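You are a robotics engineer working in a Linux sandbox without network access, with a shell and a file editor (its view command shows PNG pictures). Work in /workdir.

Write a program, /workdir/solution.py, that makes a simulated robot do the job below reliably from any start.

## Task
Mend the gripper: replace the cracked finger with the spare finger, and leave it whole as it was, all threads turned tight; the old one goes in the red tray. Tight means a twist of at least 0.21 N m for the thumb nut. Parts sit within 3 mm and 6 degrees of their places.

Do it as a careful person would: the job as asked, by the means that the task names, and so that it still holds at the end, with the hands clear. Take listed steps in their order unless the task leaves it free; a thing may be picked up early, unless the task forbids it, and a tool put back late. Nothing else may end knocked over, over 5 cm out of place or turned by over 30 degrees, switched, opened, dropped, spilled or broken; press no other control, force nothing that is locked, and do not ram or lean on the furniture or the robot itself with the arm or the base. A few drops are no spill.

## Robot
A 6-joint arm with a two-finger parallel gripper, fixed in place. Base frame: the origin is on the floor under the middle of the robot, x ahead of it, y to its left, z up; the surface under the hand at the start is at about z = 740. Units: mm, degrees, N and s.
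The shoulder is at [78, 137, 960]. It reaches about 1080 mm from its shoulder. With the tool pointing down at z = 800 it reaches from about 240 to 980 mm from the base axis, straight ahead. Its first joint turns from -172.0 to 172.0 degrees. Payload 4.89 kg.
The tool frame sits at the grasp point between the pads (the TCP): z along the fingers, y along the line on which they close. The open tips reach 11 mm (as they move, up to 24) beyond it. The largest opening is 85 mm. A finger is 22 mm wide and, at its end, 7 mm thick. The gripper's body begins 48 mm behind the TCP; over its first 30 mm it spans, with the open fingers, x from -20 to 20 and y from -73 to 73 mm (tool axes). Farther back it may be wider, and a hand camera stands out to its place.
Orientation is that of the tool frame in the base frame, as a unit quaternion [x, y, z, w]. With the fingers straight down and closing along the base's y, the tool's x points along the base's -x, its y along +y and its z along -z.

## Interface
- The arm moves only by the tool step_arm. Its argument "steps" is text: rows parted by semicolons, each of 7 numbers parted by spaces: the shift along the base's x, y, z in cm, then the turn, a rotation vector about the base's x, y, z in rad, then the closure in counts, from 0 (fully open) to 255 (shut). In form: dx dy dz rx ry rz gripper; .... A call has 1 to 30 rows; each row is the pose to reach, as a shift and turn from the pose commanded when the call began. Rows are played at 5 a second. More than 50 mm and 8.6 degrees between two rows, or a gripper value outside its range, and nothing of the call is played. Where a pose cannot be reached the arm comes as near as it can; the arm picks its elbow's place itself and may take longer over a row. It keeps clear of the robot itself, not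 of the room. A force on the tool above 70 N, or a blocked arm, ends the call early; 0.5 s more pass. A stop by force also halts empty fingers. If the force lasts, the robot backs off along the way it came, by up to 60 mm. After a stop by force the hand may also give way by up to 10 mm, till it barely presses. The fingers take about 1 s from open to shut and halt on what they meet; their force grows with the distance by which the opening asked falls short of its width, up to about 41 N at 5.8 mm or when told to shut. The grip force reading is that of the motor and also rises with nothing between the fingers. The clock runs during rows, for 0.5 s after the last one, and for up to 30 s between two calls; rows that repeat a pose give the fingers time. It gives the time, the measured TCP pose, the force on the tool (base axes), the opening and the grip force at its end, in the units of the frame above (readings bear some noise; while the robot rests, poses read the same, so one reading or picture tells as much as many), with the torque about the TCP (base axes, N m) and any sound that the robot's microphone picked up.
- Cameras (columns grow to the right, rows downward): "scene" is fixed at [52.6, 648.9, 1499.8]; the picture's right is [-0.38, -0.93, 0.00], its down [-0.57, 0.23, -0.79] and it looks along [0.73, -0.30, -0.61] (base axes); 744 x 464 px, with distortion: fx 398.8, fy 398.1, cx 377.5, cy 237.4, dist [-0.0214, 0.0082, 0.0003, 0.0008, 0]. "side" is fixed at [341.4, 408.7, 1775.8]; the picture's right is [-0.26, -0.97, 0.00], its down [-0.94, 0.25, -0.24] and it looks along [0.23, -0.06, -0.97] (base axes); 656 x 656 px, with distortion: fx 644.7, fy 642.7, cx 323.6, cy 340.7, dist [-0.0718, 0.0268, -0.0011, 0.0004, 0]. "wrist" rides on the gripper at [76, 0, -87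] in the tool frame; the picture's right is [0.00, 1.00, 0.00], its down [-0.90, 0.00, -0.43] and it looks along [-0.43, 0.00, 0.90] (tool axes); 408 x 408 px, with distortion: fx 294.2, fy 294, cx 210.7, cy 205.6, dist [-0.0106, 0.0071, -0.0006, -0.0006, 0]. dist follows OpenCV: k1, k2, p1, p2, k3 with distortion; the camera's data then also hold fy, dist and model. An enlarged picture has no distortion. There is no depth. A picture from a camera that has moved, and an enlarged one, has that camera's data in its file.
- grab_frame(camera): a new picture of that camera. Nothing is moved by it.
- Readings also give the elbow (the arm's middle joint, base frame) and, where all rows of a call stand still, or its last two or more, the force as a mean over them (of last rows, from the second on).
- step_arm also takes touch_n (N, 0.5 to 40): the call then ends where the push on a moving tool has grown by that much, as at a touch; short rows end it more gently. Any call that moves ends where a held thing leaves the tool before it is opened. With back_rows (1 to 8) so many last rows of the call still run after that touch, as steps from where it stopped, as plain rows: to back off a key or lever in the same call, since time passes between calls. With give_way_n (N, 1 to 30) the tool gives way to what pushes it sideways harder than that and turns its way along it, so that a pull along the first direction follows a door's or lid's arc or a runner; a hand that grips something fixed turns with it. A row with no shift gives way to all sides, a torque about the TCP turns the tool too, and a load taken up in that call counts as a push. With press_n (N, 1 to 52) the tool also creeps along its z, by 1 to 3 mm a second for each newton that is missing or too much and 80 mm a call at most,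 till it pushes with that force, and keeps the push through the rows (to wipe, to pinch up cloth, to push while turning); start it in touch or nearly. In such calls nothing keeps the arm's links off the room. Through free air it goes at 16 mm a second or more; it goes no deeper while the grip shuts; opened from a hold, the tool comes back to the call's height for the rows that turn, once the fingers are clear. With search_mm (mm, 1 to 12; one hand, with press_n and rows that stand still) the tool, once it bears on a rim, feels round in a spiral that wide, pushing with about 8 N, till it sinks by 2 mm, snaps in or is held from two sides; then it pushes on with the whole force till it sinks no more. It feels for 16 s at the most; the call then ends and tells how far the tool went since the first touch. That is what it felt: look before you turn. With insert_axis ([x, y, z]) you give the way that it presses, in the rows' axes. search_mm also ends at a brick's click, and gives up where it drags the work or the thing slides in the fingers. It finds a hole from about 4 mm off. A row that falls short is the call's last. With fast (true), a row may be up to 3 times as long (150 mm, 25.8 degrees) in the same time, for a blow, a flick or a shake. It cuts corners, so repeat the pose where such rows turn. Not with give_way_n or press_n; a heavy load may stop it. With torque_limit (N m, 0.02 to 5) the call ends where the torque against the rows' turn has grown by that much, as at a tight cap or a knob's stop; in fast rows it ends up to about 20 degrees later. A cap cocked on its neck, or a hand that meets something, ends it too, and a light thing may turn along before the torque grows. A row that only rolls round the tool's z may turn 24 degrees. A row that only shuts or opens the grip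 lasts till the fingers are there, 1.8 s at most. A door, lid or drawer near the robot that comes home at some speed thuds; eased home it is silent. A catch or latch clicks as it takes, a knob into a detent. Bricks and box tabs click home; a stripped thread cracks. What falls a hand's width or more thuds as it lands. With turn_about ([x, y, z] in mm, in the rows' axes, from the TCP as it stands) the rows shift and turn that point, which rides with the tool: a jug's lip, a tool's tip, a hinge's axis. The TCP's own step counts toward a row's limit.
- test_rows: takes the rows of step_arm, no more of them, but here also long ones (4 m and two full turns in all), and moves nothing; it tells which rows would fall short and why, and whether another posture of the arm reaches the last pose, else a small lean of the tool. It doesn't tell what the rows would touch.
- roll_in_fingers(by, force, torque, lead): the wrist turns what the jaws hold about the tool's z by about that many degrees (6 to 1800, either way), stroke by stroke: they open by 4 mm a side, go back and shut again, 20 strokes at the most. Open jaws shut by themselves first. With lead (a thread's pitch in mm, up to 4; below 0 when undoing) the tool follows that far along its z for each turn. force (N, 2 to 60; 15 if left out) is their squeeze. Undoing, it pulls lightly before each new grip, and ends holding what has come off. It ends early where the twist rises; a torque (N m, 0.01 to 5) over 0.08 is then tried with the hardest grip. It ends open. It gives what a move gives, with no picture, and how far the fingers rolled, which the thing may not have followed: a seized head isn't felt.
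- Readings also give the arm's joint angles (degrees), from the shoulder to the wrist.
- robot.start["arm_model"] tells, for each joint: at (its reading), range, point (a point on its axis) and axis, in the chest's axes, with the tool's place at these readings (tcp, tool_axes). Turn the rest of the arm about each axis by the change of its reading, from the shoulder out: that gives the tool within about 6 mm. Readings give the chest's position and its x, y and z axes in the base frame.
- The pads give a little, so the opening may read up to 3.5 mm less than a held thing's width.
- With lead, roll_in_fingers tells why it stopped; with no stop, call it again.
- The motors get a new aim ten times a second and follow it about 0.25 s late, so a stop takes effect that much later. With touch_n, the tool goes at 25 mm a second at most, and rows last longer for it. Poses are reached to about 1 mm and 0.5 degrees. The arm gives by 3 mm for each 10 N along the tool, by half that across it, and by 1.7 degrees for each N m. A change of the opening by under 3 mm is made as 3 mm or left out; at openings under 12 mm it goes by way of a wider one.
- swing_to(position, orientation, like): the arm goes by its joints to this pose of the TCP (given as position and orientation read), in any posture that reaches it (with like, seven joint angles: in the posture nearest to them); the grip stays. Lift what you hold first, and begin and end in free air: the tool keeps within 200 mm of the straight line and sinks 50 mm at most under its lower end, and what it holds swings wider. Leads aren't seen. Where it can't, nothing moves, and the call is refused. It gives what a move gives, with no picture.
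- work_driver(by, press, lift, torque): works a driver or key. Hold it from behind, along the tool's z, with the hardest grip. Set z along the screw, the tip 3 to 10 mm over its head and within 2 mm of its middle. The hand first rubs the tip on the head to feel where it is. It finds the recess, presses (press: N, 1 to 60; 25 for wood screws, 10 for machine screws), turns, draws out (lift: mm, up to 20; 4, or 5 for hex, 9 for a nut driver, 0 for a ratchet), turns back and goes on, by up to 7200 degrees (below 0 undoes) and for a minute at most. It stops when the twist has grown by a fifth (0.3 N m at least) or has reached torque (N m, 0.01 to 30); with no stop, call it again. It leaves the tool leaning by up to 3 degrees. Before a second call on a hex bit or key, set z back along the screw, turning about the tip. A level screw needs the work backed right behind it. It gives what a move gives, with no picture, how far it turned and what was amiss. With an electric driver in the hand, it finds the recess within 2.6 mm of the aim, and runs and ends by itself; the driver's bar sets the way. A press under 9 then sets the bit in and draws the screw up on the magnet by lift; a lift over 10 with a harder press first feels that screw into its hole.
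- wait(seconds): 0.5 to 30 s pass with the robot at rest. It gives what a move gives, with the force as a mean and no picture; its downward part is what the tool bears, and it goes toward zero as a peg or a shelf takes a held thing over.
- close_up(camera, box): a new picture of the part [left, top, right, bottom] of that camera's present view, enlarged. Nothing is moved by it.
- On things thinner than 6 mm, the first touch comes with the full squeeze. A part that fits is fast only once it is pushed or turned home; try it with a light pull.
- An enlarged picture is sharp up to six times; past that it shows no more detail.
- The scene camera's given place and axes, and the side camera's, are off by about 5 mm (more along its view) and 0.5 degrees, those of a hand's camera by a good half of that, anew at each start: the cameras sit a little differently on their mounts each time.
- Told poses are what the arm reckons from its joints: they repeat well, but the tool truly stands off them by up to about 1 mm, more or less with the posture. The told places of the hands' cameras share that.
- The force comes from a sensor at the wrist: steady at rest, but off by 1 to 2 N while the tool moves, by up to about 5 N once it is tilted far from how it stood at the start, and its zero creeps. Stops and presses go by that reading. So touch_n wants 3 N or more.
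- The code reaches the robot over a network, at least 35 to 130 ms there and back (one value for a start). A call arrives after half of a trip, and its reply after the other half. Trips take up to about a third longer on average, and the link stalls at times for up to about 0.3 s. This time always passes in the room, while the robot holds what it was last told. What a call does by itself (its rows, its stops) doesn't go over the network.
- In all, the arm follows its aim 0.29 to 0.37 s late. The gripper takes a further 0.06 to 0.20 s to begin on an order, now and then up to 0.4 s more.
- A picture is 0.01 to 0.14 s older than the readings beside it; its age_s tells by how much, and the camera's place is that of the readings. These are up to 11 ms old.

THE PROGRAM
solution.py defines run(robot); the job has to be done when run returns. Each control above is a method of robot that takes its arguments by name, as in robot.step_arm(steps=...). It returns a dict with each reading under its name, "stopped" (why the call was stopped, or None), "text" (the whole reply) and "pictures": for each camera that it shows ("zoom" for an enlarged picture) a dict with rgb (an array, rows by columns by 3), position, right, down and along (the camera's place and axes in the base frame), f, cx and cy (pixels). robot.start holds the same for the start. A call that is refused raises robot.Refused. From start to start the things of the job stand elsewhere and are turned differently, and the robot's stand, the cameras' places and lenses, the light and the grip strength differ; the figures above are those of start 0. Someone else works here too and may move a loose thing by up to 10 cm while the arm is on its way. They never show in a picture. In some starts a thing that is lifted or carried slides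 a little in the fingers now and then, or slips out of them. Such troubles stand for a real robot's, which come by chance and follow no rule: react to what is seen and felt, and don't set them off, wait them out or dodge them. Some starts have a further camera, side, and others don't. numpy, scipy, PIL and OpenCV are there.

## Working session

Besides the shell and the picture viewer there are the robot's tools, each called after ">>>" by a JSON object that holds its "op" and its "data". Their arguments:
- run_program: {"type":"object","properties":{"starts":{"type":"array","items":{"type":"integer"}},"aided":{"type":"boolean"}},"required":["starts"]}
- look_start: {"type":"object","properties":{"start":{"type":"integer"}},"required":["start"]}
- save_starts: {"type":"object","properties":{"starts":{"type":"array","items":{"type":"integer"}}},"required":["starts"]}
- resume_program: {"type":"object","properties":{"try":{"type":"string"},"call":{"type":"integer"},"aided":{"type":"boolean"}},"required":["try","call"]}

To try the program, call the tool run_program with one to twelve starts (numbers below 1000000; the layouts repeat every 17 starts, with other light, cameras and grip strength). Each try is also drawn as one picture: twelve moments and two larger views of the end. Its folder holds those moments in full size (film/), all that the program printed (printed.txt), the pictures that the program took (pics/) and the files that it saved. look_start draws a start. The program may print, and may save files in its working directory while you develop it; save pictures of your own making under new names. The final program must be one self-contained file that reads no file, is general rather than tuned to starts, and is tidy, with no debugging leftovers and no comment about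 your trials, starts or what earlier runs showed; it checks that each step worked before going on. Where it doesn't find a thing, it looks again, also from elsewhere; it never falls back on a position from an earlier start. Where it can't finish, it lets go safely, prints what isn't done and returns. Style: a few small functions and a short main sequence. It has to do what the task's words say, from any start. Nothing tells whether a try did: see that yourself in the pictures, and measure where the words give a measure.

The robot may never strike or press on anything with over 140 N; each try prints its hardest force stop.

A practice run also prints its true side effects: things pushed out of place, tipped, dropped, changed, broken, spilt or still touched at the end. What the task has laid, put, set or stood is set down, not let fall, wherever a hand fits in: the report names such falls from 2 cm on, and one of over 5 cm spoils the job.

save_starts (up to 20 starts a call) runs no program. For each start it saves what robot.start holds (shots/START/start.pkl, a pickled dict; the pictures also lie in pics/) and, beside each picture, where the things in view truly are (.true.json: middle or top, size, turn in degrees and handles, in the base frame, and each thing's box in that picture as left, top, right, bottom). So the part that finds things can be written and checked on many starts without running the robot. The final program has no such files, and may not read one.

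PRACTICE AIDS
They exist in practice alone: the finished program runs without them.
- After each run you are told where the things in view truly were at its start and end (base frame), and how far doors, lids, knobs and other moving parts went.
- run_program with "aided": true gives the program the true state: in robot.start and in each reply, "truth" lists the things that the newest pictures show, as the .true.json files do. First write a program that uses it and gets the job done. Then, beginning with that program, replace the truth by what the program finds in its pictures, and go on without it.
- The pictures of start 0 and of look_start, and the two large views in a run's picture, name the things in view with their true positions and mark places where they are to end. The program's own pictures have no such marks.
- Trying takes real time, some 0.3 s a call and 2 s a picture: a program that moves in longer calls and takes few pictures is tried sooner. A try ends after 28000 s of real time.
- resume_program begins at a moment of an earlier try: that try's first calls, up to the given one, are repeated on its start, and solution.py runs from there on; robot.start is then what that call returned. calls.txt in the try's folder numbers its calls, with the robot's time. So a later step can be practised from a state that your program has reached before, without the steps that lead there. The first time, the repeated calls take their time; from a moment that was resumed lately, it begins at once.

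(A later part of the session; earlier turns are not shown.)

```bash
cd /workdir && cat src/a_geometry.py src/b_vision.py
```

```text
"""Mend the gripper on the bench: swap its cracked finger for the spare one.

Poses are 4 x 4 matrices, in mm and degrees. Once the gripper's rail is found they are all
given in its frame: origin on the table under its middle, x along it, y away from the robot.
"""
from collections import namedtuple
from contextlib import suppress
from functools import cached_property, lru_cache
from itertools import pairwise, product

import cv2
import numpy as np
from numpy.linalg import inv, norm
from scipy.ndimage import gaussian_filter, label, maximum_filter1d
from scipy.spatial import ConvexHull
from scipy.spatial.transform import Rotation

TABLE = 740                       # height of the table in the base frame
TABLE_COLOUR = (165, 148, 113)    # its colour in a well balanced picture
SLOTS = (-130, -65, 0, 65, 130)   # the fingers' places along the rail
STUDS = (-178, 178)               # the nuts' places along the rail
FINGER_SEAT, PLATE_SEAT, NUT_SEAT, TRAY_FLOOR = 52, 62, 66, 4
THREAD = 7.8                      # a nut's travel on its stud
CLEAR = 150                       # at this height the empty hand passes over all the parts
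LOW, MARGIN = 28, 12              # a carried part's least height, and its least distance from things
LANE = -70                        # long moves run along this line, in front of the rail
GAPE = 13                         # the jaws open this much wider than the part
NUT_HOLD = 27                     # the TCP's height over the base of a nut that it turns
UPRIGHT = 20                      # a part that leans more than this has fallen over
SWING = 56                        # the hand may turn this far either way beside a finger
LEAD = 1.25 * 2 * SWING / 360     # a nut's travel in one such stroke
TIGHT = 0.36                      # N m, the twist that the nuts are given
DOWN = np.diag([-1.0, 1.0, -1.0, 1.0])


class Trouble(Exception):
    """A step can't be completed."""


class Setback(Trouble):
    """A step went wrong, but can be tried again."""


# ---------------------------------------------------------------- geometry

def frame(shift=(0, 0, 0), turn=(0, 0, 0)):
    pose = np.eye(4)
    pose[:3, :3] = Rotation.from_rotvec(turn, degrees=True).as_matrix()
    pose[:3, 3] = shift
    return pose


def at(x=0, y=0, z=0, yaw=0):
    return frame((x, y, z), (0, 0, yaw))


def pitched(angle):
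    return frame(turn=(0, angle, 0))


def turn_of(pose):
    return Rotation.from_matrix(pose[:3, :3]).as_rotvec(degrees=True)


def yaw_of(pose):
    return np.degrees(np.arctan2(pose[1, 0], pose[0, 0]))


def tilt_of(pose):
    return np.degrees(np.arccos(np.clip(pose[2, 2], -1, 1)))


def wrap(angle):
    return (angle + 180) % 360 - 180


def apply(pose, points):
    return np.asarray(points, float) @ pose[:3, :3].T + pose[:3, 3]


def unit(vectors):
    return vectors / np.maximum(norm(vectors, axis=-1, keepdims=True), 1e-9)


def box(xs, ys, zs):
    return list(product(xs, ys, zs))


def disc(radius, zs, x=0):
    angles = np.linspace(0, 2 * np.pi, 40, endpoint=False)
    return [(x + radius * np.cos(a), radius * np.sin(a), z) for a in angles for z in zs]


class Body:
    """A union of convex solids, each given by the planes of its faces."""

    def __init__(self, planes=()):
        self.planes = list(planes)

    def __add__(self, other):
        return Body(self.planes + other.planes)

    def placed(self, pose):
        return Body(planes @ inv(pose) for planes in self.planes)

    def distance(self, points):
        """About how far each point lies outside the body; below zero inside."""
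        return np.min([(points @ p[:, :3].T + p[:, 3]).max(-1) for p in self.planes], axis=0)

    def hides(self, eye, points, limit=0.995):
        """Whether the body meets the line of sight to each point, before that share of the way."""
        hidden = np.zeros(points.shape[:-1], bool)
        for planes in self.planes:
            slope = (points - eye) @ planes[:, :3].T + 1e-9
            share = -(planes[:, :3] @ eye + planes[:, 3]) / slope
            enter = np.where(slope < 0, share, 0).max(-1)
            hidden |= enter < np.where(slope > 0, share, limit).min(-1).clip(max=limit)
        return hidden


class Shape(Body):
    """A body that is given by the corners of its solids, with points along its edges."""

    def __init__(self, solids, spacing=1.5):
        super().__init__()
        edges = []
        for corners in map(np.array, solids):
            hull = ConvexHull(corners)
            self.planes.append(np.unique(hull.equations.round(6), axis=0))
            normals = hull.equations[:, :3]
            for (face, corner), other in np.ndenumerate(hull.neighbors):
                if other > face and normals[face] @ normals[other] < 0.9999:
                    a, b = corners[np.delete(hull.simplices[face], corner)]
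                    count = max(1, round(norm(b - a) / spacing))
                    edges += [(a + (b - a) * (k + 0.5) / count, unit(b - a), normals[face], normals[other])
                              for k in range(count)]
        edges = np.array(edges).transpose(1, 0, 2)
        points, _, left, right = edges
        seam = np.minimum(self.distance(points + 0.05 * left - 0.02 * right),
                          self.distance(points + 0.05 * right - 0.02 * left)) < 0
        self.points, self.tangents, self.left, self.right = edges[:, ~seam]

    def bottom(self, pose):
        return apply(pose, self.points)[:, 2].min()

    def edges(self, eye, creases):
        """Points on the outline as seen from the eye, and the way outward at each."""
        sight = self.points - eye
        outward = unit(np.cross(self.tangents, sight))
        outward *= np.where((outward * (self.left + self.right)).sum(1) < 0, -1, 1)[:, None]
        seen = ((sight * self.left).sum(1) > 0) != ((sight * self.right).sum(1) > 0)
        seen[seen] = ~self.hides(eye, (self.points + 0.3 * outward)[seen], np.inf)
        if creases:
            seen |= ((self.left * self.right).sum(1) < 0.5) & ~self.hides(eye, self.points)
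        return self.points[seen], outward[seen]


def nut_solids(x=0):
    """The knob, the collar, and the bore as a core that just stands out, so that its rims count as edges."""
    return [disc(14.78, (6, 18), x), disc(9, (0, 7), x), disc(4.3, (-0.05, 18.05), x)]


def finger_solids():
    horns = [box((2.5 * s, 17 * s), (-7, 7), (33,)) + box((9.5 * s, 17 * s), (-7, 7), (50,))
             + box((12 * s, 13.6 * s), (-3.9, 3.9), (56,)) for s in (-1, 1)]
    return [box((-21, 21), (-13, 13), (0, 9.7)), box((-17, 17), (-7, 7), (9.7, 33))] + horns


def plate_solids():
    holes = sorted([(x, 4.7, 4.7) for x in STUDS] + [(x, 18.5, 8.6) for x in SLOTS])
    ends = [-200] + [x + s * length for x, length, _ in holes for s in (-1, 1)] + [200]
    bars = [box(span, (-21, 21), (0, 4)) for span in zip(ends[::2], ends[1::2])]
    sides = [box((x - length, x + length), (s * width, s * 21), (0, 4))
             for x, length, width in holes for s in (-1, 1)]
    return bars + sides + [box((-149, 149), (21 * s, 23.85 * s), (0, 14)) for s in (-1, 1)]


def rail_solids():
    return [box((-200, 200), (-22, 22), (36, PLATE_SEAT - 1)), *(box((x - 4, x + 4), (-4, 4), (36, 81)) for x in STUDS)]


def tray_solids():
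    return [wall for s in (-1, 1) for wall in (box((-65, 65), (52 * s, 55 * s), (0, 20)),
                                               box((62 * s, 65 * s), (-55, 55), (0, 20)))]


def tip_length(opening):
    """How far the finger tips stand out beyond the TCP at that opening."""
    return np.sqrt(57.15 ** 2 - (opening / 2 - 6.2) ** 2) - 33.15


@lru_cache(maxsize=None)
def hand_shape(opening):
    half, tip = opening / 2, tip_length(opening)
    pads = [box((-11, 11), (s * half, s * (half + 7)), (tip, tip - 10)) for s in (-1, 1)]
    links = [pad[1::2] + box((-19, 19), (s * half, s * (half + 33)), (-48,)) for s, pad in zip((-1, 1), pads)]
    palm, camera = box((-20, 20), (-half - 33, half + 33), (-48, -78)), box((20, 105), (-25, 25), (-68, -130))
    return Shape([*pads, *links, palm, camera], 5)


BOTH_NUTS = Shape(nut_solids(STUDS[0]) + nut_solids(STUDS[1]))
LEAFLET = Shape([box((-240, 240), (85, 400), (0,)) + box((-240, 240), (200, 400), (270,))], 100)


# ---------------------------------------------------------------- seeing

def contrast(a, b):
    return (a - b) / (a + b + 30)


def ramp(values, low, high):
    return np.clip((values - low) / (high - low), 0, 1)


def blue(r, g, b):
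    return ramp(contrast(b, r), 0.2, 0.34)


def brass(r, g, b):
    return ramp(contrast(g, b), 0.15, 0.25) * ramp(contrast(r, g), -0.08, 0)


def red(r, g, b):
    return ramp(contrast(r, g), 0.22, 0.34) * ramp(contrast(g, b), 0.3, 0.2)


def green(r, g, b):
    return ramp(contrast(g, r), 0.1, 0.2) * ramp(contrast(g, b), 0, 0.1)


def grey(r, g, b):
    return ramp(contrast(g, b), 0.075, 0.045) * ramp(contrast(b, r), 0.3, 0.2) * ramp(abs(contrast(r, g)), 0.25, 0.17)


def dark(r, g, b):
    return grey(r, g, b) * ramp(r, 110, 80)


def bare(r, g, b):
    r0, g0, b0 = TABLE_COLOUR
    tint = np.hypot(contrast(r, g) - contrast(r0, g0), contrast(g, b) - contrast(g0, b0))
    return (tint < 0.05) & (abs(contrast(g, g0)) < 0.22)


# middle: the height at which the part is gripped; slides: how far beside that it can be gripped, too;
# rests: the pitch and spin of each way in which it can lie
Part = namedtuple("Part", "name shape tone middle slides rests", defaults=(None, 0, (), ()))
NUTS = [Part(f"{side} thumb nut", Shape(nut_solids()), brass, 12, (-6, 0, 6),
             ((0, 0), (46, 0), (90, 0), (134, 0), (180, 0))) for side in ("left", "right")]
PLATE = Part("keeper plate", Shape(plate_solids(), 3), dark, 7, SLOTS, ((0, 0), (180, 0)))
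SPARE = Part("spare finger", Shape(finger_solids()), blue, 27, (-12, 0, 12),
             ((0, 0), (20, 0), (25, 90), (96, 0), (98, 90)))
CRACKED = SPARE._replace(name="cracked finger", tone=grey)
RED_TRAY = Part("red tray", Shape(tray_solids(), 100), red)
GREEN_TRAY = RED_TRAY._replace(name="green tray", tone=green)
STAND = [Part("rail", Shape(rail_solids(), 100), grey), Part("hub", Shape([disc(50, (0, 36))], 100), brass),
         Part("foot", Shape([box((-90, 90), (-60, 60), (0, 10))], 100))]

GRID = np.dstack(np.meshgrid(np.arange(-480, 481, 2.0), np.arange(-400, 281, 2.0), [0.0]))


def camera_of(picture):
    """The camera's pose in the base frame, as told with its picture."""
    return np.vstack([np.array([picture[key] for key in ("right", "down", "along", "position")]).T, (0, 0, 0, 1)])


def sample(image, pixels):
    return cv2.remap(image, pixels.astype(np.float32), None, cv2.INTER_LINEAR, borderMode=cv2.BORDER_REPLICATE)


class View:
    """A picture, the pose of the camera that took it, what blocks its sight, and what looks like the thing sought."""

    def __init__(self, picture, camera, gain=1, blockers=Body(), lookalikes=Body()):
        self.focal = np.array([picture["f"], picture.get("fy", picture["f"])])
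        self.centre = np.array([picture["cx"], picture["cy"]])
        self.distortion = picture.get("dist", (0, 0))[:2]
        self.image = cv2.GaussianBlur((picture["rgb"] * gain).astype(np.float32), (0, 0), 0.7)
        self.camera, self.blockers, self.lookalikes = camera, blockers, lookalikes

    def project(self, local):
        """Pixels of points that are given in the camera's frame."""
        flat = local[..., :2] / np.maximum(local[..., 2:], 1)
        square = np.minimum((flat ** 2).sum(-1, keepdims=True), 2)
        return flat * (1 + square * (self.distortion[0] + square * self.distortion[1])) * self.focal + self.centre

    def pixels(self, points):
        return self.project(apply(inv(self.camera), points))

    def tone(self, tone, pixels):
        return tone(*np.moveaxis(sample(self.image, pixels), -1, 0))

    def covers(self, pixels):
        return ((pixels > 2) & (pixels < np.array(self.image.shape[1::-1]) - 3)).all(-1)

    def shows(self, points):
        """Whether each point lies within the picture and not behind a blocker."""
        shown = self.covers(self.pixels(points))
        shown[shown] = ~self.blockers.hides(self.camera[:3, 3], points[shown])
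        return shown

    def mask(self, tone, grid):
        """Which points of the grid fall on that tone in the picture."""
        pixels = self.pixels(grid).reshape(len(grid), -1, 2)
        return (self.covers(pixels) & (self.tone(tone, pixels) > 0.5)).reshape(grid.shape[:-1])

    def outline(self, shape, pose, creases):
        """The points on the shape's edges that show, their pixels, and the edge's normal at each."""
        points, outward = shape.edges(apply(inv(pose), self.camera[:3, 3]), creases)
        shown = self.shows(apply(pose, points))
        pixels = self.pixels(apply(pose, points[shown]))
        return points[shown], pixels, unit(self.pixels(apply(pose, (points + 0.1 * outward)[shown])) - pixels)

    @cached_property
    def grain(self):
        """The direction of the edges round each pixel, as a vector at twice their angle."""
        down, right = np.gradient(np.log(self.image + 10), axis=(0, 1))
        doubled = ((right + 1j * down) ** 2).sum(2)
        doubled = gaussian_filter(doubled / (abs(doubled) + 4e-4), 4)
        return np.dstack([doubled.real, doubled.imag])

    def support(self, shape, pose, shifts):
        """For each shift of the pose, how well the shape's edges run with the grain."""
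        points, _, normals = (values[::2] for values in self.outline(shape, pose, True))
        if not len(points):
            return np.zeros(len(shifts))
        grain = sample(self.grain, self.pixels(apply(pose, points) + shifts[:, None])) @ (1, -1j)
        return (grain @ (normals @ (1, 1j)) ** 2).real / np.sqrt(len(points))

    def match(self, shape, tone, pose, reach, creases=False):
        """The shape's edge points, the image edge found across each, its normal, and whether it is distinct."""
        points, pixels, normals = self.outline(shape, pose, creases)
        if not len(points):
            return points, pixels, normals, np.zeros(0, bool)
        steps = np.arange(-reach - 4, reach + 5)
        lines = pixels[:, None] + normals[:, None] * steps[:, None]
        colours, tones = sample(self.image, lines), self.tone(tone, lines)
        slope = norm(colours[:, 4:-2] - colours[:, 2:-4], axis=2)
        appeal = slope if creases else np.sqrt(slope) * (0.3 + np.clip(tones[:, :-6] - tones[:, 6:], 0, 1))
        peaks = (slope[:, 1:-1] >= slope[:, :-2]) & (slope[:, 1:-1] >= slope[:, 2:]) & (slope[:, 1:-1] > 8)
        peak = (appeal[:, 1:-1] * peaks).argmax(1) + 1
        before, best, after = (slope[np.arange(len(peak)), peak + k] for k in (-1, 0, 1))
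        between = np.clip(0.5 * (before - after) / np.minimum(before - 2 * best + after, -1e-6), -1, 1)
        return points, pixels + normals * (steps[peak + 3] + between)[:, None], normals, peaks.any(1)

    def agreement(self, shape, tone, pose):
        """The share of the shape's outline and creases that lie on edges of the picture; four sides count alike."""
        shares = []
        for reach, creases in ((5, False), (3, True)):
            points, found, normals, distinct = self.match(shape, tone, pose, reach, creases)
            close = distinct & (norm(self.pixels(apply(pose, points)) - found, axis=1) < 1.5)
            sides = 2 * (abs(normals[:, 0]) > abs(normals[:, 1])) + (normals.sum(1) > 0)
            weights = 1 / np.bincount(sides, None, 4).clip(min=12)[sides]
            shares.append(weights @ close / max(weights.sum(), 3))
        return np.mean(shares)


def fit(shape, tone, pose, views, slack, reaches, camera_slack=(0,) * 6):
    """Shift and turn the pose, and the camera on its mount, till the shape's edges lie on those seen.

    The slacks give the errors to be expected: three shifts and three turns each.
    The reaches say how many pixels far the edges are sought in each round.
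    """
    scale, change = np.r_[slack, camera_slack], np.zeros(12)
    free = np.eye(12)[scale > 0]

    def poses(change):
        shift, turn, camera_shift, camera_turn = (change * scale).reshape(4, 3)
        return pose @ frame(shift, turn), frame(camera_shift, camera_turn)

    def misses(change):
        moved, mount = poses(change)
        return np.concatenate([((view.project(apply(inv(view.camera @ mount) @ moved, points[good])) - found[good])
                                * normals[good]).sum(1) for view, (points, found, normals, good) in zip(views, matches)])

    for reach in reaches:
        moved, mount = poses(change)
        matches = [view.match(shape, tone, view.camera @ inv(view.camera @ mount) @ moved, reach, reach < 4)
                   for view in views]
        for softness in (reach / 2, reach / 3, reach / 4):
            miss = misses(change)
            slopes = np.array([misses(change + 1e-3 * axis) - miss for axis in free]) / 1e-3
            weighted = slopes / (1 + (miss / softness) ** 2)
            change = change - np.linalg.solve(weighted @ slopes.T + 8 * np.eye(len(free)),
                                              weighted @ miss + 8 * free @ change) @ free
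    return poses(change)


def best_fit(part, guesses, views, slack=(8, 8, 8, 8, 8, 10), least=0.47):
    """The pose of the part that agrees best with the views, or None if none has the least agreement."""
    best = None
    for guess, reaches in product(guesses, ((4, 3, 2), (24, 16, 11, 7, 5, 3, 2))):
        pose, _ = fit(part.shape, part.tone, guess, views, slack, reaches)
        agreement = np.mean([view.agreement(part.shape, part.tone, pose) for view in views])
        if agreement > least:
            best, least = pose, agreement + 0.015
    return best


def patches(grid, mask, least):
    """The points of each connected patch of the mask that has more than so many."""
    labels, _ = label(mask)
    return [grid[labels == k] for k, count in enumerate(np.bincount(labels.ravel())) if k and count > least]


def bounds(points):
    """A level frame along the smallest rectangle round the points, and that rectangle's length and width."""
    middle, (length, width), yaw = cv2.minAreaRect(points[:, :2].astype(np.float32))
    return at(*middle, points[:, 2].mean(), yaw + 90 * (width > length)), max(length, width), min(length, width)


def clumps(part, views, place):
    """Frames of the clumps round that place that could be the part: two views show its tone there, none denies it."""
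    grid = np.moveaxis(np.mgrid[-260:261:4, -260:261:4, -40:150:4], 0, -1) + (*place[:2], 0.0)
    toned = np.array([view.mask(part.tone, grid) for view in views])
    solid = toned.sum(0) > 1
    points, toned = grid[solid], toned[:, solid]
    shown = np.array([view.shows(points) for view in views])
    alike = np.array([view.lookalikes.hides(view.camera[:3, 3], points, np.inf) for view in views])
    solid[solid] = ((toned & shown & ~alike).sum(0) > 1) & (toned | ~shown).all(0)
    size = np.ptp(part.shape.points[:, 0])
    return [middle for middle, length, _ in map(bounds, patches(grid, solid, 50)) if size / 2 < length < size + 90]


def guesses_for(part, middle, views):
    """For each way in which the part can lie near that middle, five unlike poses that explain the edges seen."""
    tries = [at(x) for x in range(-50, 51, 25)] if part is PLATE else [at(yaw=yaw) for yaw in range(0, 360, 12)]
    shifts = np.array(box(range(-14, 15, 2), range(-14, 15, 2), (-6, 0, 6)))
    for pitch, spin in part.rests:
        poses = [middle @ one @ pitched(pitch) @ at(z=-part.middle, yaw=spin) for one in tries]
        poses = [at(z=max(-part.shape.bottom(pose), 0)) @ pose for pose in poses]
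        support = np.array([sum(view.support(part.shape, pose, shifts) for view in views) for pose in poses])
        for alike in np.array_split(range(len(poses)), 5):
            best = max(alike, key=lambda k: support[k].max())
            yield at(*shifts[support[best].argmax()]) @ poses[best]


def spot_rail(view, robot_place):
    """How well a row of four blue fingers and one other between two nuts shows, its pose, and that other's place."""
    mask = blue(*np.moveaxis(view.image, -1, 0)) > 0.5
    _, _, stats, middles = cv2.connectedComponentsWithStats(mask.astype(np.uint8))
    middles = middles[1:][np.argsort(-stats[1:, cv2.CC_STAT_AREA])[:25]]
    if not len(middles):
        return 0, None, None
    rays = np.c_[(middles - view.centre) / view.focal, np.ones(len(middles))] @ view.camera[:3, :3].T
    level = FINGER_SEAT + 30
    seeds = view.camera[:3, 3] + rays * (level - view.camera[2, 3]) / rays[:, 2:]
    poses = [at(x, y, 0, yaw) @ at(-slot) for x, y, _ in seeds for yaw in range(0, 180, 2) for slot in SLOTS]

    def share(tone, places, half):
        patches = np.array([box((x - half, x, x + half), (-5, 0, 5), (level,)) for x in places])
        points = np.einsum("nij,mj->nmi", np.array(poses)[:, :3], np.c_[patches.reshape(-1, 3), np.ones(9 * len(places))])
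        return (view.tone(tone, view.pixels(points)) * view.shows(points)).reshape(len(poses), -1, 9).mean(2)

    fingers, gaps, nuts = share(blue, SLOTS, 12), share(blue, np.add(SLOTS[1:], -32.5), 7), share(brass, STUDS, 8)
    scores = fingers.sum(1) - 2 * fingers.min(1) - gaps.sum(1) + 0.5 * nuts.sum(1)
    best = scores.argmax()
    pose, slot = poses[best], SLOTS[fingers[best].argmin()]
    if pose[:2, 1] @ (pose[:2, 3] - robot_place[:2]) < 0:
        pose, slot = pose @ at(yaw=180), -slot
    return scores[best], pose, slot
```

```bash
cd /workdir && cat src/c_hand.py; cat src/z_dev.py
```

```text
# ---------------------------------------------------------------- moving

class Hand:
    """The robot's hand: where it is, what it holds, what stands round it, how it moves and what it sees."""

    def __init__(self, robot):
        self.robot, self.reading = robot, robot.start
        self.origin = at(z=TABLE)
        self.mount = inv(self.origin @ self.pose) @ camera_of(robot.start["pictures"]["wrist"])
        self.shoulder = np.add(robot.start["chest position"], robot.start["arm_model"]["point"][0]) - (0, 0, TABLE)
        self.aim, self.opening = self.pose, 85
        self.gain = 1                       # the white balance of the wrist camera
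        self.places = {}                    # the pose of each thing that is known to stand upright
        self.seats, self.parking = {}, {}   # where each part belongs, and where it can be put down
        self.last_place = np.zeros(3)       # where the search for a lost part begins
        self.attempt = 0                    # how often the present step has gone wrong
        self.missed = []                    # the tool's poses in the grips that have just failed
        self.part = self.held = None        # the part last gripped, and its pose in the tool's frame

    @property
    def pose(self):
        turn = Rotation.from_quat(self.reading["orientation"]).as_rotvec(degrees=True)
        return inv(self.origin) @ frame(self.reading["position"], turn)

    @property
    def twist(self):
        return self.reading["moment"][2]

    @property
    def holding(self):
        return self.reading["gripper_width"] > self.opening + 4

    @property
    def facing(self):
        """The yaw along the rail that leaves the wrist most freedom."""
        return 180 * int(self.posture(at(z=100) @ DOWN)[0] > 90)

    def surroundings(self, but=None, tone=None):
        """The body of all known things but one, or of those among them that have that tone."""
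        return sum((thing.shape.placed(pose) for thing, pose in self.places.items()
                    if thing != but and tone in (None, thing.tone)), Body())

    def work_in(self, pose):
        """Give all poses from now on in the frame of this one."""
        self.origin = self.origin @ pose
        self.aim, self.shoulder = inv(pose) @ self.aim, apply(inv(pose), self.shoulder)

    def posture(self, pose):
        """The arm's heading, the last joint's angle and the arm's stretch with the tool at that pose."""
        wrist = apply(pose, (0, 0, -242)) - self.shoulder
        heading = np.degrees(np.arctan2(wrist[1], wrist[0]) - np.arcsin(127 / max(norm(wrist[:2]), 127)))
        side = at(yaw=heading)[:3, 1]
        stretch = norm(wrist - 127 * side - 100 * unit(np.cross(pose[:3, 2], side)))
        return heading, wrap(heading - yaw_of(pose @ DOWN)), stretch

    def within_reach(self, pose):
        """The pose, leaning outward as far as the arm needs to get there."""
        pose = pose.copy()
        for _ in range(30):
            heading, _, stretch = self.posture(pose)
            if stretch < 806:
                break
            pose[:3, :3] = frame(turn=-at(yaw=heading)[:3, 1])[:3, :3] @ pose[:3, :3]
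        return pose

    def path(self, start, end, step, turn_step):
        """Even steps from start to end, turning the way that the last joint allows."""
        (heading0, roll0, _), (heading1, roll1, _) = self.posture(start), self.posture(end)
        spin = wrap(heading1 - heading0) - (roll1 - roll0)
        lean, shift = turn_of(at(yaw=-spin) @ end @ inv(start)), end[:3, 3] - start[:3, 3]
        if norm(shift[:2]) + norm(lean) > 0.05 or abs(shift[2]) > 2 or tilt_of(start @ DOWN) > 1:
            turn_step = min(turn_step, 8)
        count = int(max(norm(shift) / step, (abs(spin) + norm(lean)) / turn_step)) + 1
        poses = [at(yaw=spin * k / count) @ frame(turn=lean * k / count) @ start for k in range(1, count + 1)]
        for k, pose in enumerate(poses, 1):
            pose[:3, 3] = start[:3, 3] + shift * k / count
        return poses

    def row(self, pose, opening):
        axes = self.origin[:3, :3]
        shift = axes @ (pose[:3, 3] - self.aim[:3, 3]) / 10
        turn = np.radians(axes @ turn_of(pose @ inv(self.aim)))
        return " ".join(f"{value:.5f}" for value in (*shift, *turn)) + f" {np.clip((86 - opening) / 0.337, 0, 255):.0f}"

    def move(self, *stops, step=36, turn_step=23, **limits):
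        """Go through the stops, each a pose or an opening. Returns False if something ended the move early."""
        rows, pose, opening = [], self.aim, self.opening
        for stop in stops:
            if np.ndim(stop):
                rows += [(between, opening) for between in self.path(pose, stop, step, turn_step)]
            else:
                rows.append((pose, stop))
            pose, opening = rows[-1]
        while rows:
            call = []
            while rows and len(call) < 30 and norm(turn_of(rows[0][0] @ inv(self.aim))) < 155:
                call.append(rows.pop(0))
            self.reading = self.robot.step_arm(steps="; ".join(self.row(*row) for row in call), **limits)
            self.aim, self.opening = call[-1]
            miss = inv(self.aim) @ self.pose
            if self.reading["stopped"] or norm(miss[:3, 3]) > 10 or norm(turn_of(miss)) > 6:
                self.aim = self.pose
                return False
        return True

    def swing(self, goal):
        """Go a long way, high above the table, into the arm's usual posture."""
        self.move(at(z=max(goal[2, 3] - self.aim[2, 3], 0)) @ self.aim)
        goal = self.within_reach(goal)
        heading, roll, _ = self.posture(goal)
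        told = self.origin @ goal
        with suppress(self.robot.Refused):
            self.reading = self.robot.swing_to(position=told[:3, 3].tolist(), like=[heading, 0, 0, 100, 100, 90, roll],
                                               orientation=Rotation.from_matrix(told[:3, :3]).as_quat().tolist())
            self.aim = self.pose
        self.move(goal)

    def align(self, goal):
        """Go to the goal in free air, and take out what the arm misses it by."""
        for _ in range(2):
            self.aim = self.pose
            self.move(goal, goal, step=15, turn_step=5)
            miss = inv(goal) @ self.pose
            if norm(miss[:3, 3]) < 0.3 and norm(turn_of(miss)) < 0.15:
                break

    def route(self, goal):
        """The corners of a way to the goal that keeps in front of the rail and the leaflet."""
        lane = [at(y=min(LANE - pose[1, 3], 0)) @ pose for pose in (self.aim, goal)]
        return [self.aim, *lane, goal] if abs(goal[0, 3] - self.aim[0, 3]) > 60 else [self.aim, goal]

    def travel(self, goal):
        """Take the empty hand to the goal, above all the parts. Returns whether it got there."""
        corners = [self.aim, *(at(z=max(CLEAR - pose[2, 3], 0)) @ pose for pose in self.route(goal)), goal, goal, goal]
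        return self.move(*(self.within_reach(pose) for leg in pairwise(corners) for pose in self.path(*leg, 35, 22)))

    def carry(self, goal, margin=MARGIN):
        """Take the held part gently to over its goal, no higher than it needs to clear what is on the way."""
        load = apply(self.held, self.part.shape.points[::5])
        points, things = np.vstack([load, hand_shape(self.reading["gripper_width"]).points]), self.surroundings()
        sag = max(self.part.middle - margin, 0)     # a tall part may slide down by more than the margin

        def least_height(pose):
            lifts = np.arange(0, 180, 3) - apply(pose, load)[:, 2].min()
            room = things.distance(apply(pose, points) + lifts[:, None, None] * (0, 0, 1)).min(1)
            return pose[2, 3] + np.max(lifts[room < margin] + 3 + sag, initial=lifts[0] + LOW)

        corners = self.route(self.within_reach(goal @ inv(self.held)))
        poses = [self.aim] + [pose for leg in pairwise(corners) for pose in self.path(*leg, 15.9, 7.9)]
        heights = maximum_filter1d([least_height(pose) for pose in poses], 3)
        stops = [self.within_reach(at(z=height - pose[2, 3]) @ pose) for pose, height in zip(poses, heights)]
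        if not (self.move(*stops, step=17) and self.holding):
            raise Setback(f"the {self.part.name} did not get to its place")

    def look(self, part=None, point=None, radius=55):
        """The wrist camera's view, enlarged round the point if one is given.

        With a part given, what the other things hide of it is left out.
        """
        if point is None:
            picture = self.robot.grab_frame(camera="wrist")["pictures"]["wrist"]
        else:
            lens = self.robot.start["pictures"]["wrist"]
            local = apply(inv(self.pose @ self.mount), point)
            size = lens["rgb"].shape[0]
            half = int(np.clip(lens["f"] * radius / local[2], size / 12, size / 2))
            middle = np.array([lens["cx"], lens["cy"]]) + lens["f"] * local[:2] / local[2]
            column, row = (int(value) for value in np.clip(middle, half, size - half))
            picture = self.robot.close_up(camera="wrist", box=[column - half, row - half, column + half, row + half])
            picture = picture["pictures"]["zoom"]
        jaws = Body(hand_shape(self.reading["gripper_width"]).planes[:-1]).placed(self.pose)
        if part is None:
            return View(picture, self.pose @ self.mount, self.gain, jaws)
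        return View(picture, self.pose @ self.mount, self.gain, jaws + self.surroundings(part) + LEAFLET,
                    self.surroundings(part, part.tone))


# ---- development logger (not part of the final program)
from builtins import print as _print
import pickle as _pk, time as _tm, traceback as _tb, sys as _sys
np.set_printoptions(precision=2, suppress=True, linewidth=220)
_LOG = open('log.txt', 'w'); _VIEWS = []; _T0 = _tm.time(); _H = [None]; _CALLS = []; _REPLAY = None
def _log(*a):
    _print(*a, file=_LOG); _LOG.flush()
def _p(T):
    return 'None' if T is None else '[%.2f %.2f %.2f | yaw %.2f zx %.2f zy %.2f]' % (*T[:3, 3], yaw_of(T), np.degrees(np.arcsin(T[0, 2])), np.degrees(np.arcsin(T[1, 2])))
def _who(n=2):
    f = _sys._getframe(n); names = []
    while f and len(names) < 3:
        if not f.f_code.co_name.startswith(('_', '<')): names.append(f.f_code.co_name)
        f = f.f_back
    return '/'.join(reversed(names))
class _Robot:
    def __init__(s, r): s.r = r; s.n = 0; s.Refused = r.Refused; s.truth = None; s.old = []; s.start = r.start
    def replay(s, path, n):
        calls = _pk.load(open(path, 'rb')); s.start = calls[0]; s.old = calls[1:n + 1]
    def __getattr__(s, k):
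        def _call(**kw):
            s.n += 1
            h = _H[0]
            if s.n <= len(s.old):
                ok, r = s.old[s.n - 1]; assert ok == k, (s.n, ok, k)
            else: r = getattr(s.r, k)(**kw)
            _CALLS.append((k, r))
            if k == 'step_arm':
                T = inv(h.origin) @ frame(r['position'], Rotation.from_quat(r['orientation']).as_rotvec(degrees=True))
                extra = [l for l in r['text'].split('\n') if any(w in l for w in ('sound', 'heard', 'short', 'thud', 'click'))]
                _log('%d t%.0f %s r%d %s %s F%s M%s w%.1f g%.0f %s %s' % (s.n, r['time_s'], _who(), kw['steps'].count(';') + 1, {a: b for a, b in kw.items() if a != 'steps'} or '', _p(T @ DOWN), r['ft_force'], r['moment'], r['gripper_width'], r['grasp_force'], 'STOP ' + str(r['stopped']) if r['stopped'] else '', extra or ''))
            elif k == 'swing_to': _log('%d swing_to' % s.n, r['joint angles'], r['stopped'])
            elif 'pictures' in r:
                t = r.get('truth'); s.truth = t['things'] if isinstance(t, dict) else t
                pic = list(r['pictures'].values())[0]
                _VIEWS.append(dict(n=s.n, who=_who(), pic={a: b for a, b in pic.items() if a != 'rgb'}, origin=h.origin, mount=h.mount, tool=h.pose, width=h.reading['gripper_width'], truth=s.truth, gain=h.gain, places={p.name: q for p, q in h.places.items()}))
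                cv2.imwrite('x_%03d.png' % s.n, pic['rgb'][:, :, ::-1])
                _log('%d %s %s' % (s.n, k, _who()))
            return r
        return _call
_init = Hand.__init__
def _hand_init(s, robot):
    _H[0] = s; _init(s, robot)
Hand.__init__ = _hand_init
def _truth(name, near):
    h = _H[0]; out = []
    for t in h.robot.truth or []:
        if t['name'] in name:
            c = apply(inv(h.origin), t['centre']); out.append((norm(c - near), 'truth centre %s yaw %.0f tilt %s z %s' % (c, wrap(t['yaw'] - yaw_of(h.origin)), t['tilt'], np.subtract(t['foot_top_z'], TABLE))))
    return min(out)[1] if out else ''
_best_fit = best_fit
def best_fit(part, guesses, views, slack=(8, 8, 8, 8, 8, 10), *a, **k):
    t = _tm.time(); pose = _best_fit(part, guesses, views, slack, *a, **k)
    _VIEWS[-1].setdefault('fits', []).append(dict(part=part.name, guesses=guesses, slack=slack, pose=pose, views=len(views)))
    _log('    fit %s %s tilt %.0f agree %s (%.1fs) %s' % (part.name, _p(pose), -1 if pose is None else tilt_of(pose), np.array([view.agreement(part.shape, part.tone, guesses[0] if pose is None else pose) for view in views]), _tm.time() - t, _truth(part.name, guesses[0][:3, 3])))
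    return pose
def _traced(name):
    f = globals()[name]
    def _g(*a, **k):
        _log('>> %s %s real %.0f' % (name, [x.name if hasattr(x, 'name') else _p(x) if getattr(x, 'shape', 0) == (4, 4) else 'plain %s w%d %s' % (x.plain, x.width, _p(x.tool @ DOWN)) if isinstance(x, Grip) else '' for x in a[1:]], _tm.time() - _T0))
        r = f(*a, **k)
        _log('<< %s %s' % (name, _p(_H[0].held @ DOWN) if name == 'grasp' else _p(r) if isinstance(r, np.ndarray) and r.shape == (4, 4) else r))
        if name == 'find_parking': _log('   ', [_p(q) for q in _H[0].parking.values()])
        if name == 'search': _log('    trays', [_p(_H[0].places.get(t)) for t in (RED_TRAY, GREEN_TRAY)])
        if name == 'calibrate': _log('   origin', _p(_H[0].origin), 'mount', _H[0].mount[:3, 3], turn_of(_H[0].mount))
        return r
    _g.__name__ = name; globals()[name] = _g
for _n in 'find_rail calibrate find_parking find_tray turn_over tray_place search grasp turn_up slide_of is_in_tray lower is_seated take_off discard put_on refit screw_on run_down tighten'.split():
    if _n in globals(): _traced(_n)
def print(*a):
    _log('!!', *a); _print(*a)
def _restore(r, d, n, lost):
    """State of an earlier try at call n, for resume_program."""
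    now = r.start; r.start = _pk.load(open('/workdir/runs/%s/calls.pkl' % d, 'rb'))[0]
    v = [v for v in _pk.load(open('/workdir/runs/%s/views.pkl' % d, 'rb')) if v['n'] <= n][-1]
    h = Hand(r); h.reading = now; h.work_in(inv(h.origin) @ v['origin']); h.aim = h.pose; h.opening = now['gripper_width']
    h.mount, h.gain = v['mount'], v['gain']
    known = {p.name: p for p in (*NUTS, PLATE, SPARE, CRACKED, RED_TRAY, GREEN_TRAY, *STAND)}
    h.places = {known.get(k, SPARE._replace(name=k)): q for k, q in v['places'].items()}
    h.places.update(dict.fromkeys(STAND, at()))
    h.seats = {nut: at(x, 0, NUT_SEAT, h.facing) for nut, x in zip(NUTS, STUDS)}
    h.seats.update({PLATE: at(0, 0, PLATE_SEAT, h.facing), CRACKED: at(65, 0, FINGER_SEAT, h.facing), SPARE: at(65, 0, FINGER_SEAT, h.facing)})
    h.seats.update({p: at(round(q[0, 3] / 65) * 65, 0, FINGER_SEAT, h.facing) for p, q in h.places.items() if p.name.startswith('finger')})
    h.places.pop(lost, None); h.last_place = h.pose[:3, 3]
    return h
_run = run
def run(robot):
    r = _Robot(robot)
    if _REPLAY: r.replay(*_REPLAY)
    try:
        _run(r)
        if '_after' in globals(): _after(_H[0])
    except Exception: _log(_tb.format_exc()); _print(_tb.format_exc()[-200:])
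    finally:
        _pk.dump(_VIEWS, open('views.pkl', 'wb')); _pk.dump([r.start] + _CALLS, open('calls.pkl', 'wb')); print('calls', r.n, 'sim', _H[0].reading['time_s'], 'real %.0f' % (_tm.time() - _T0))
```

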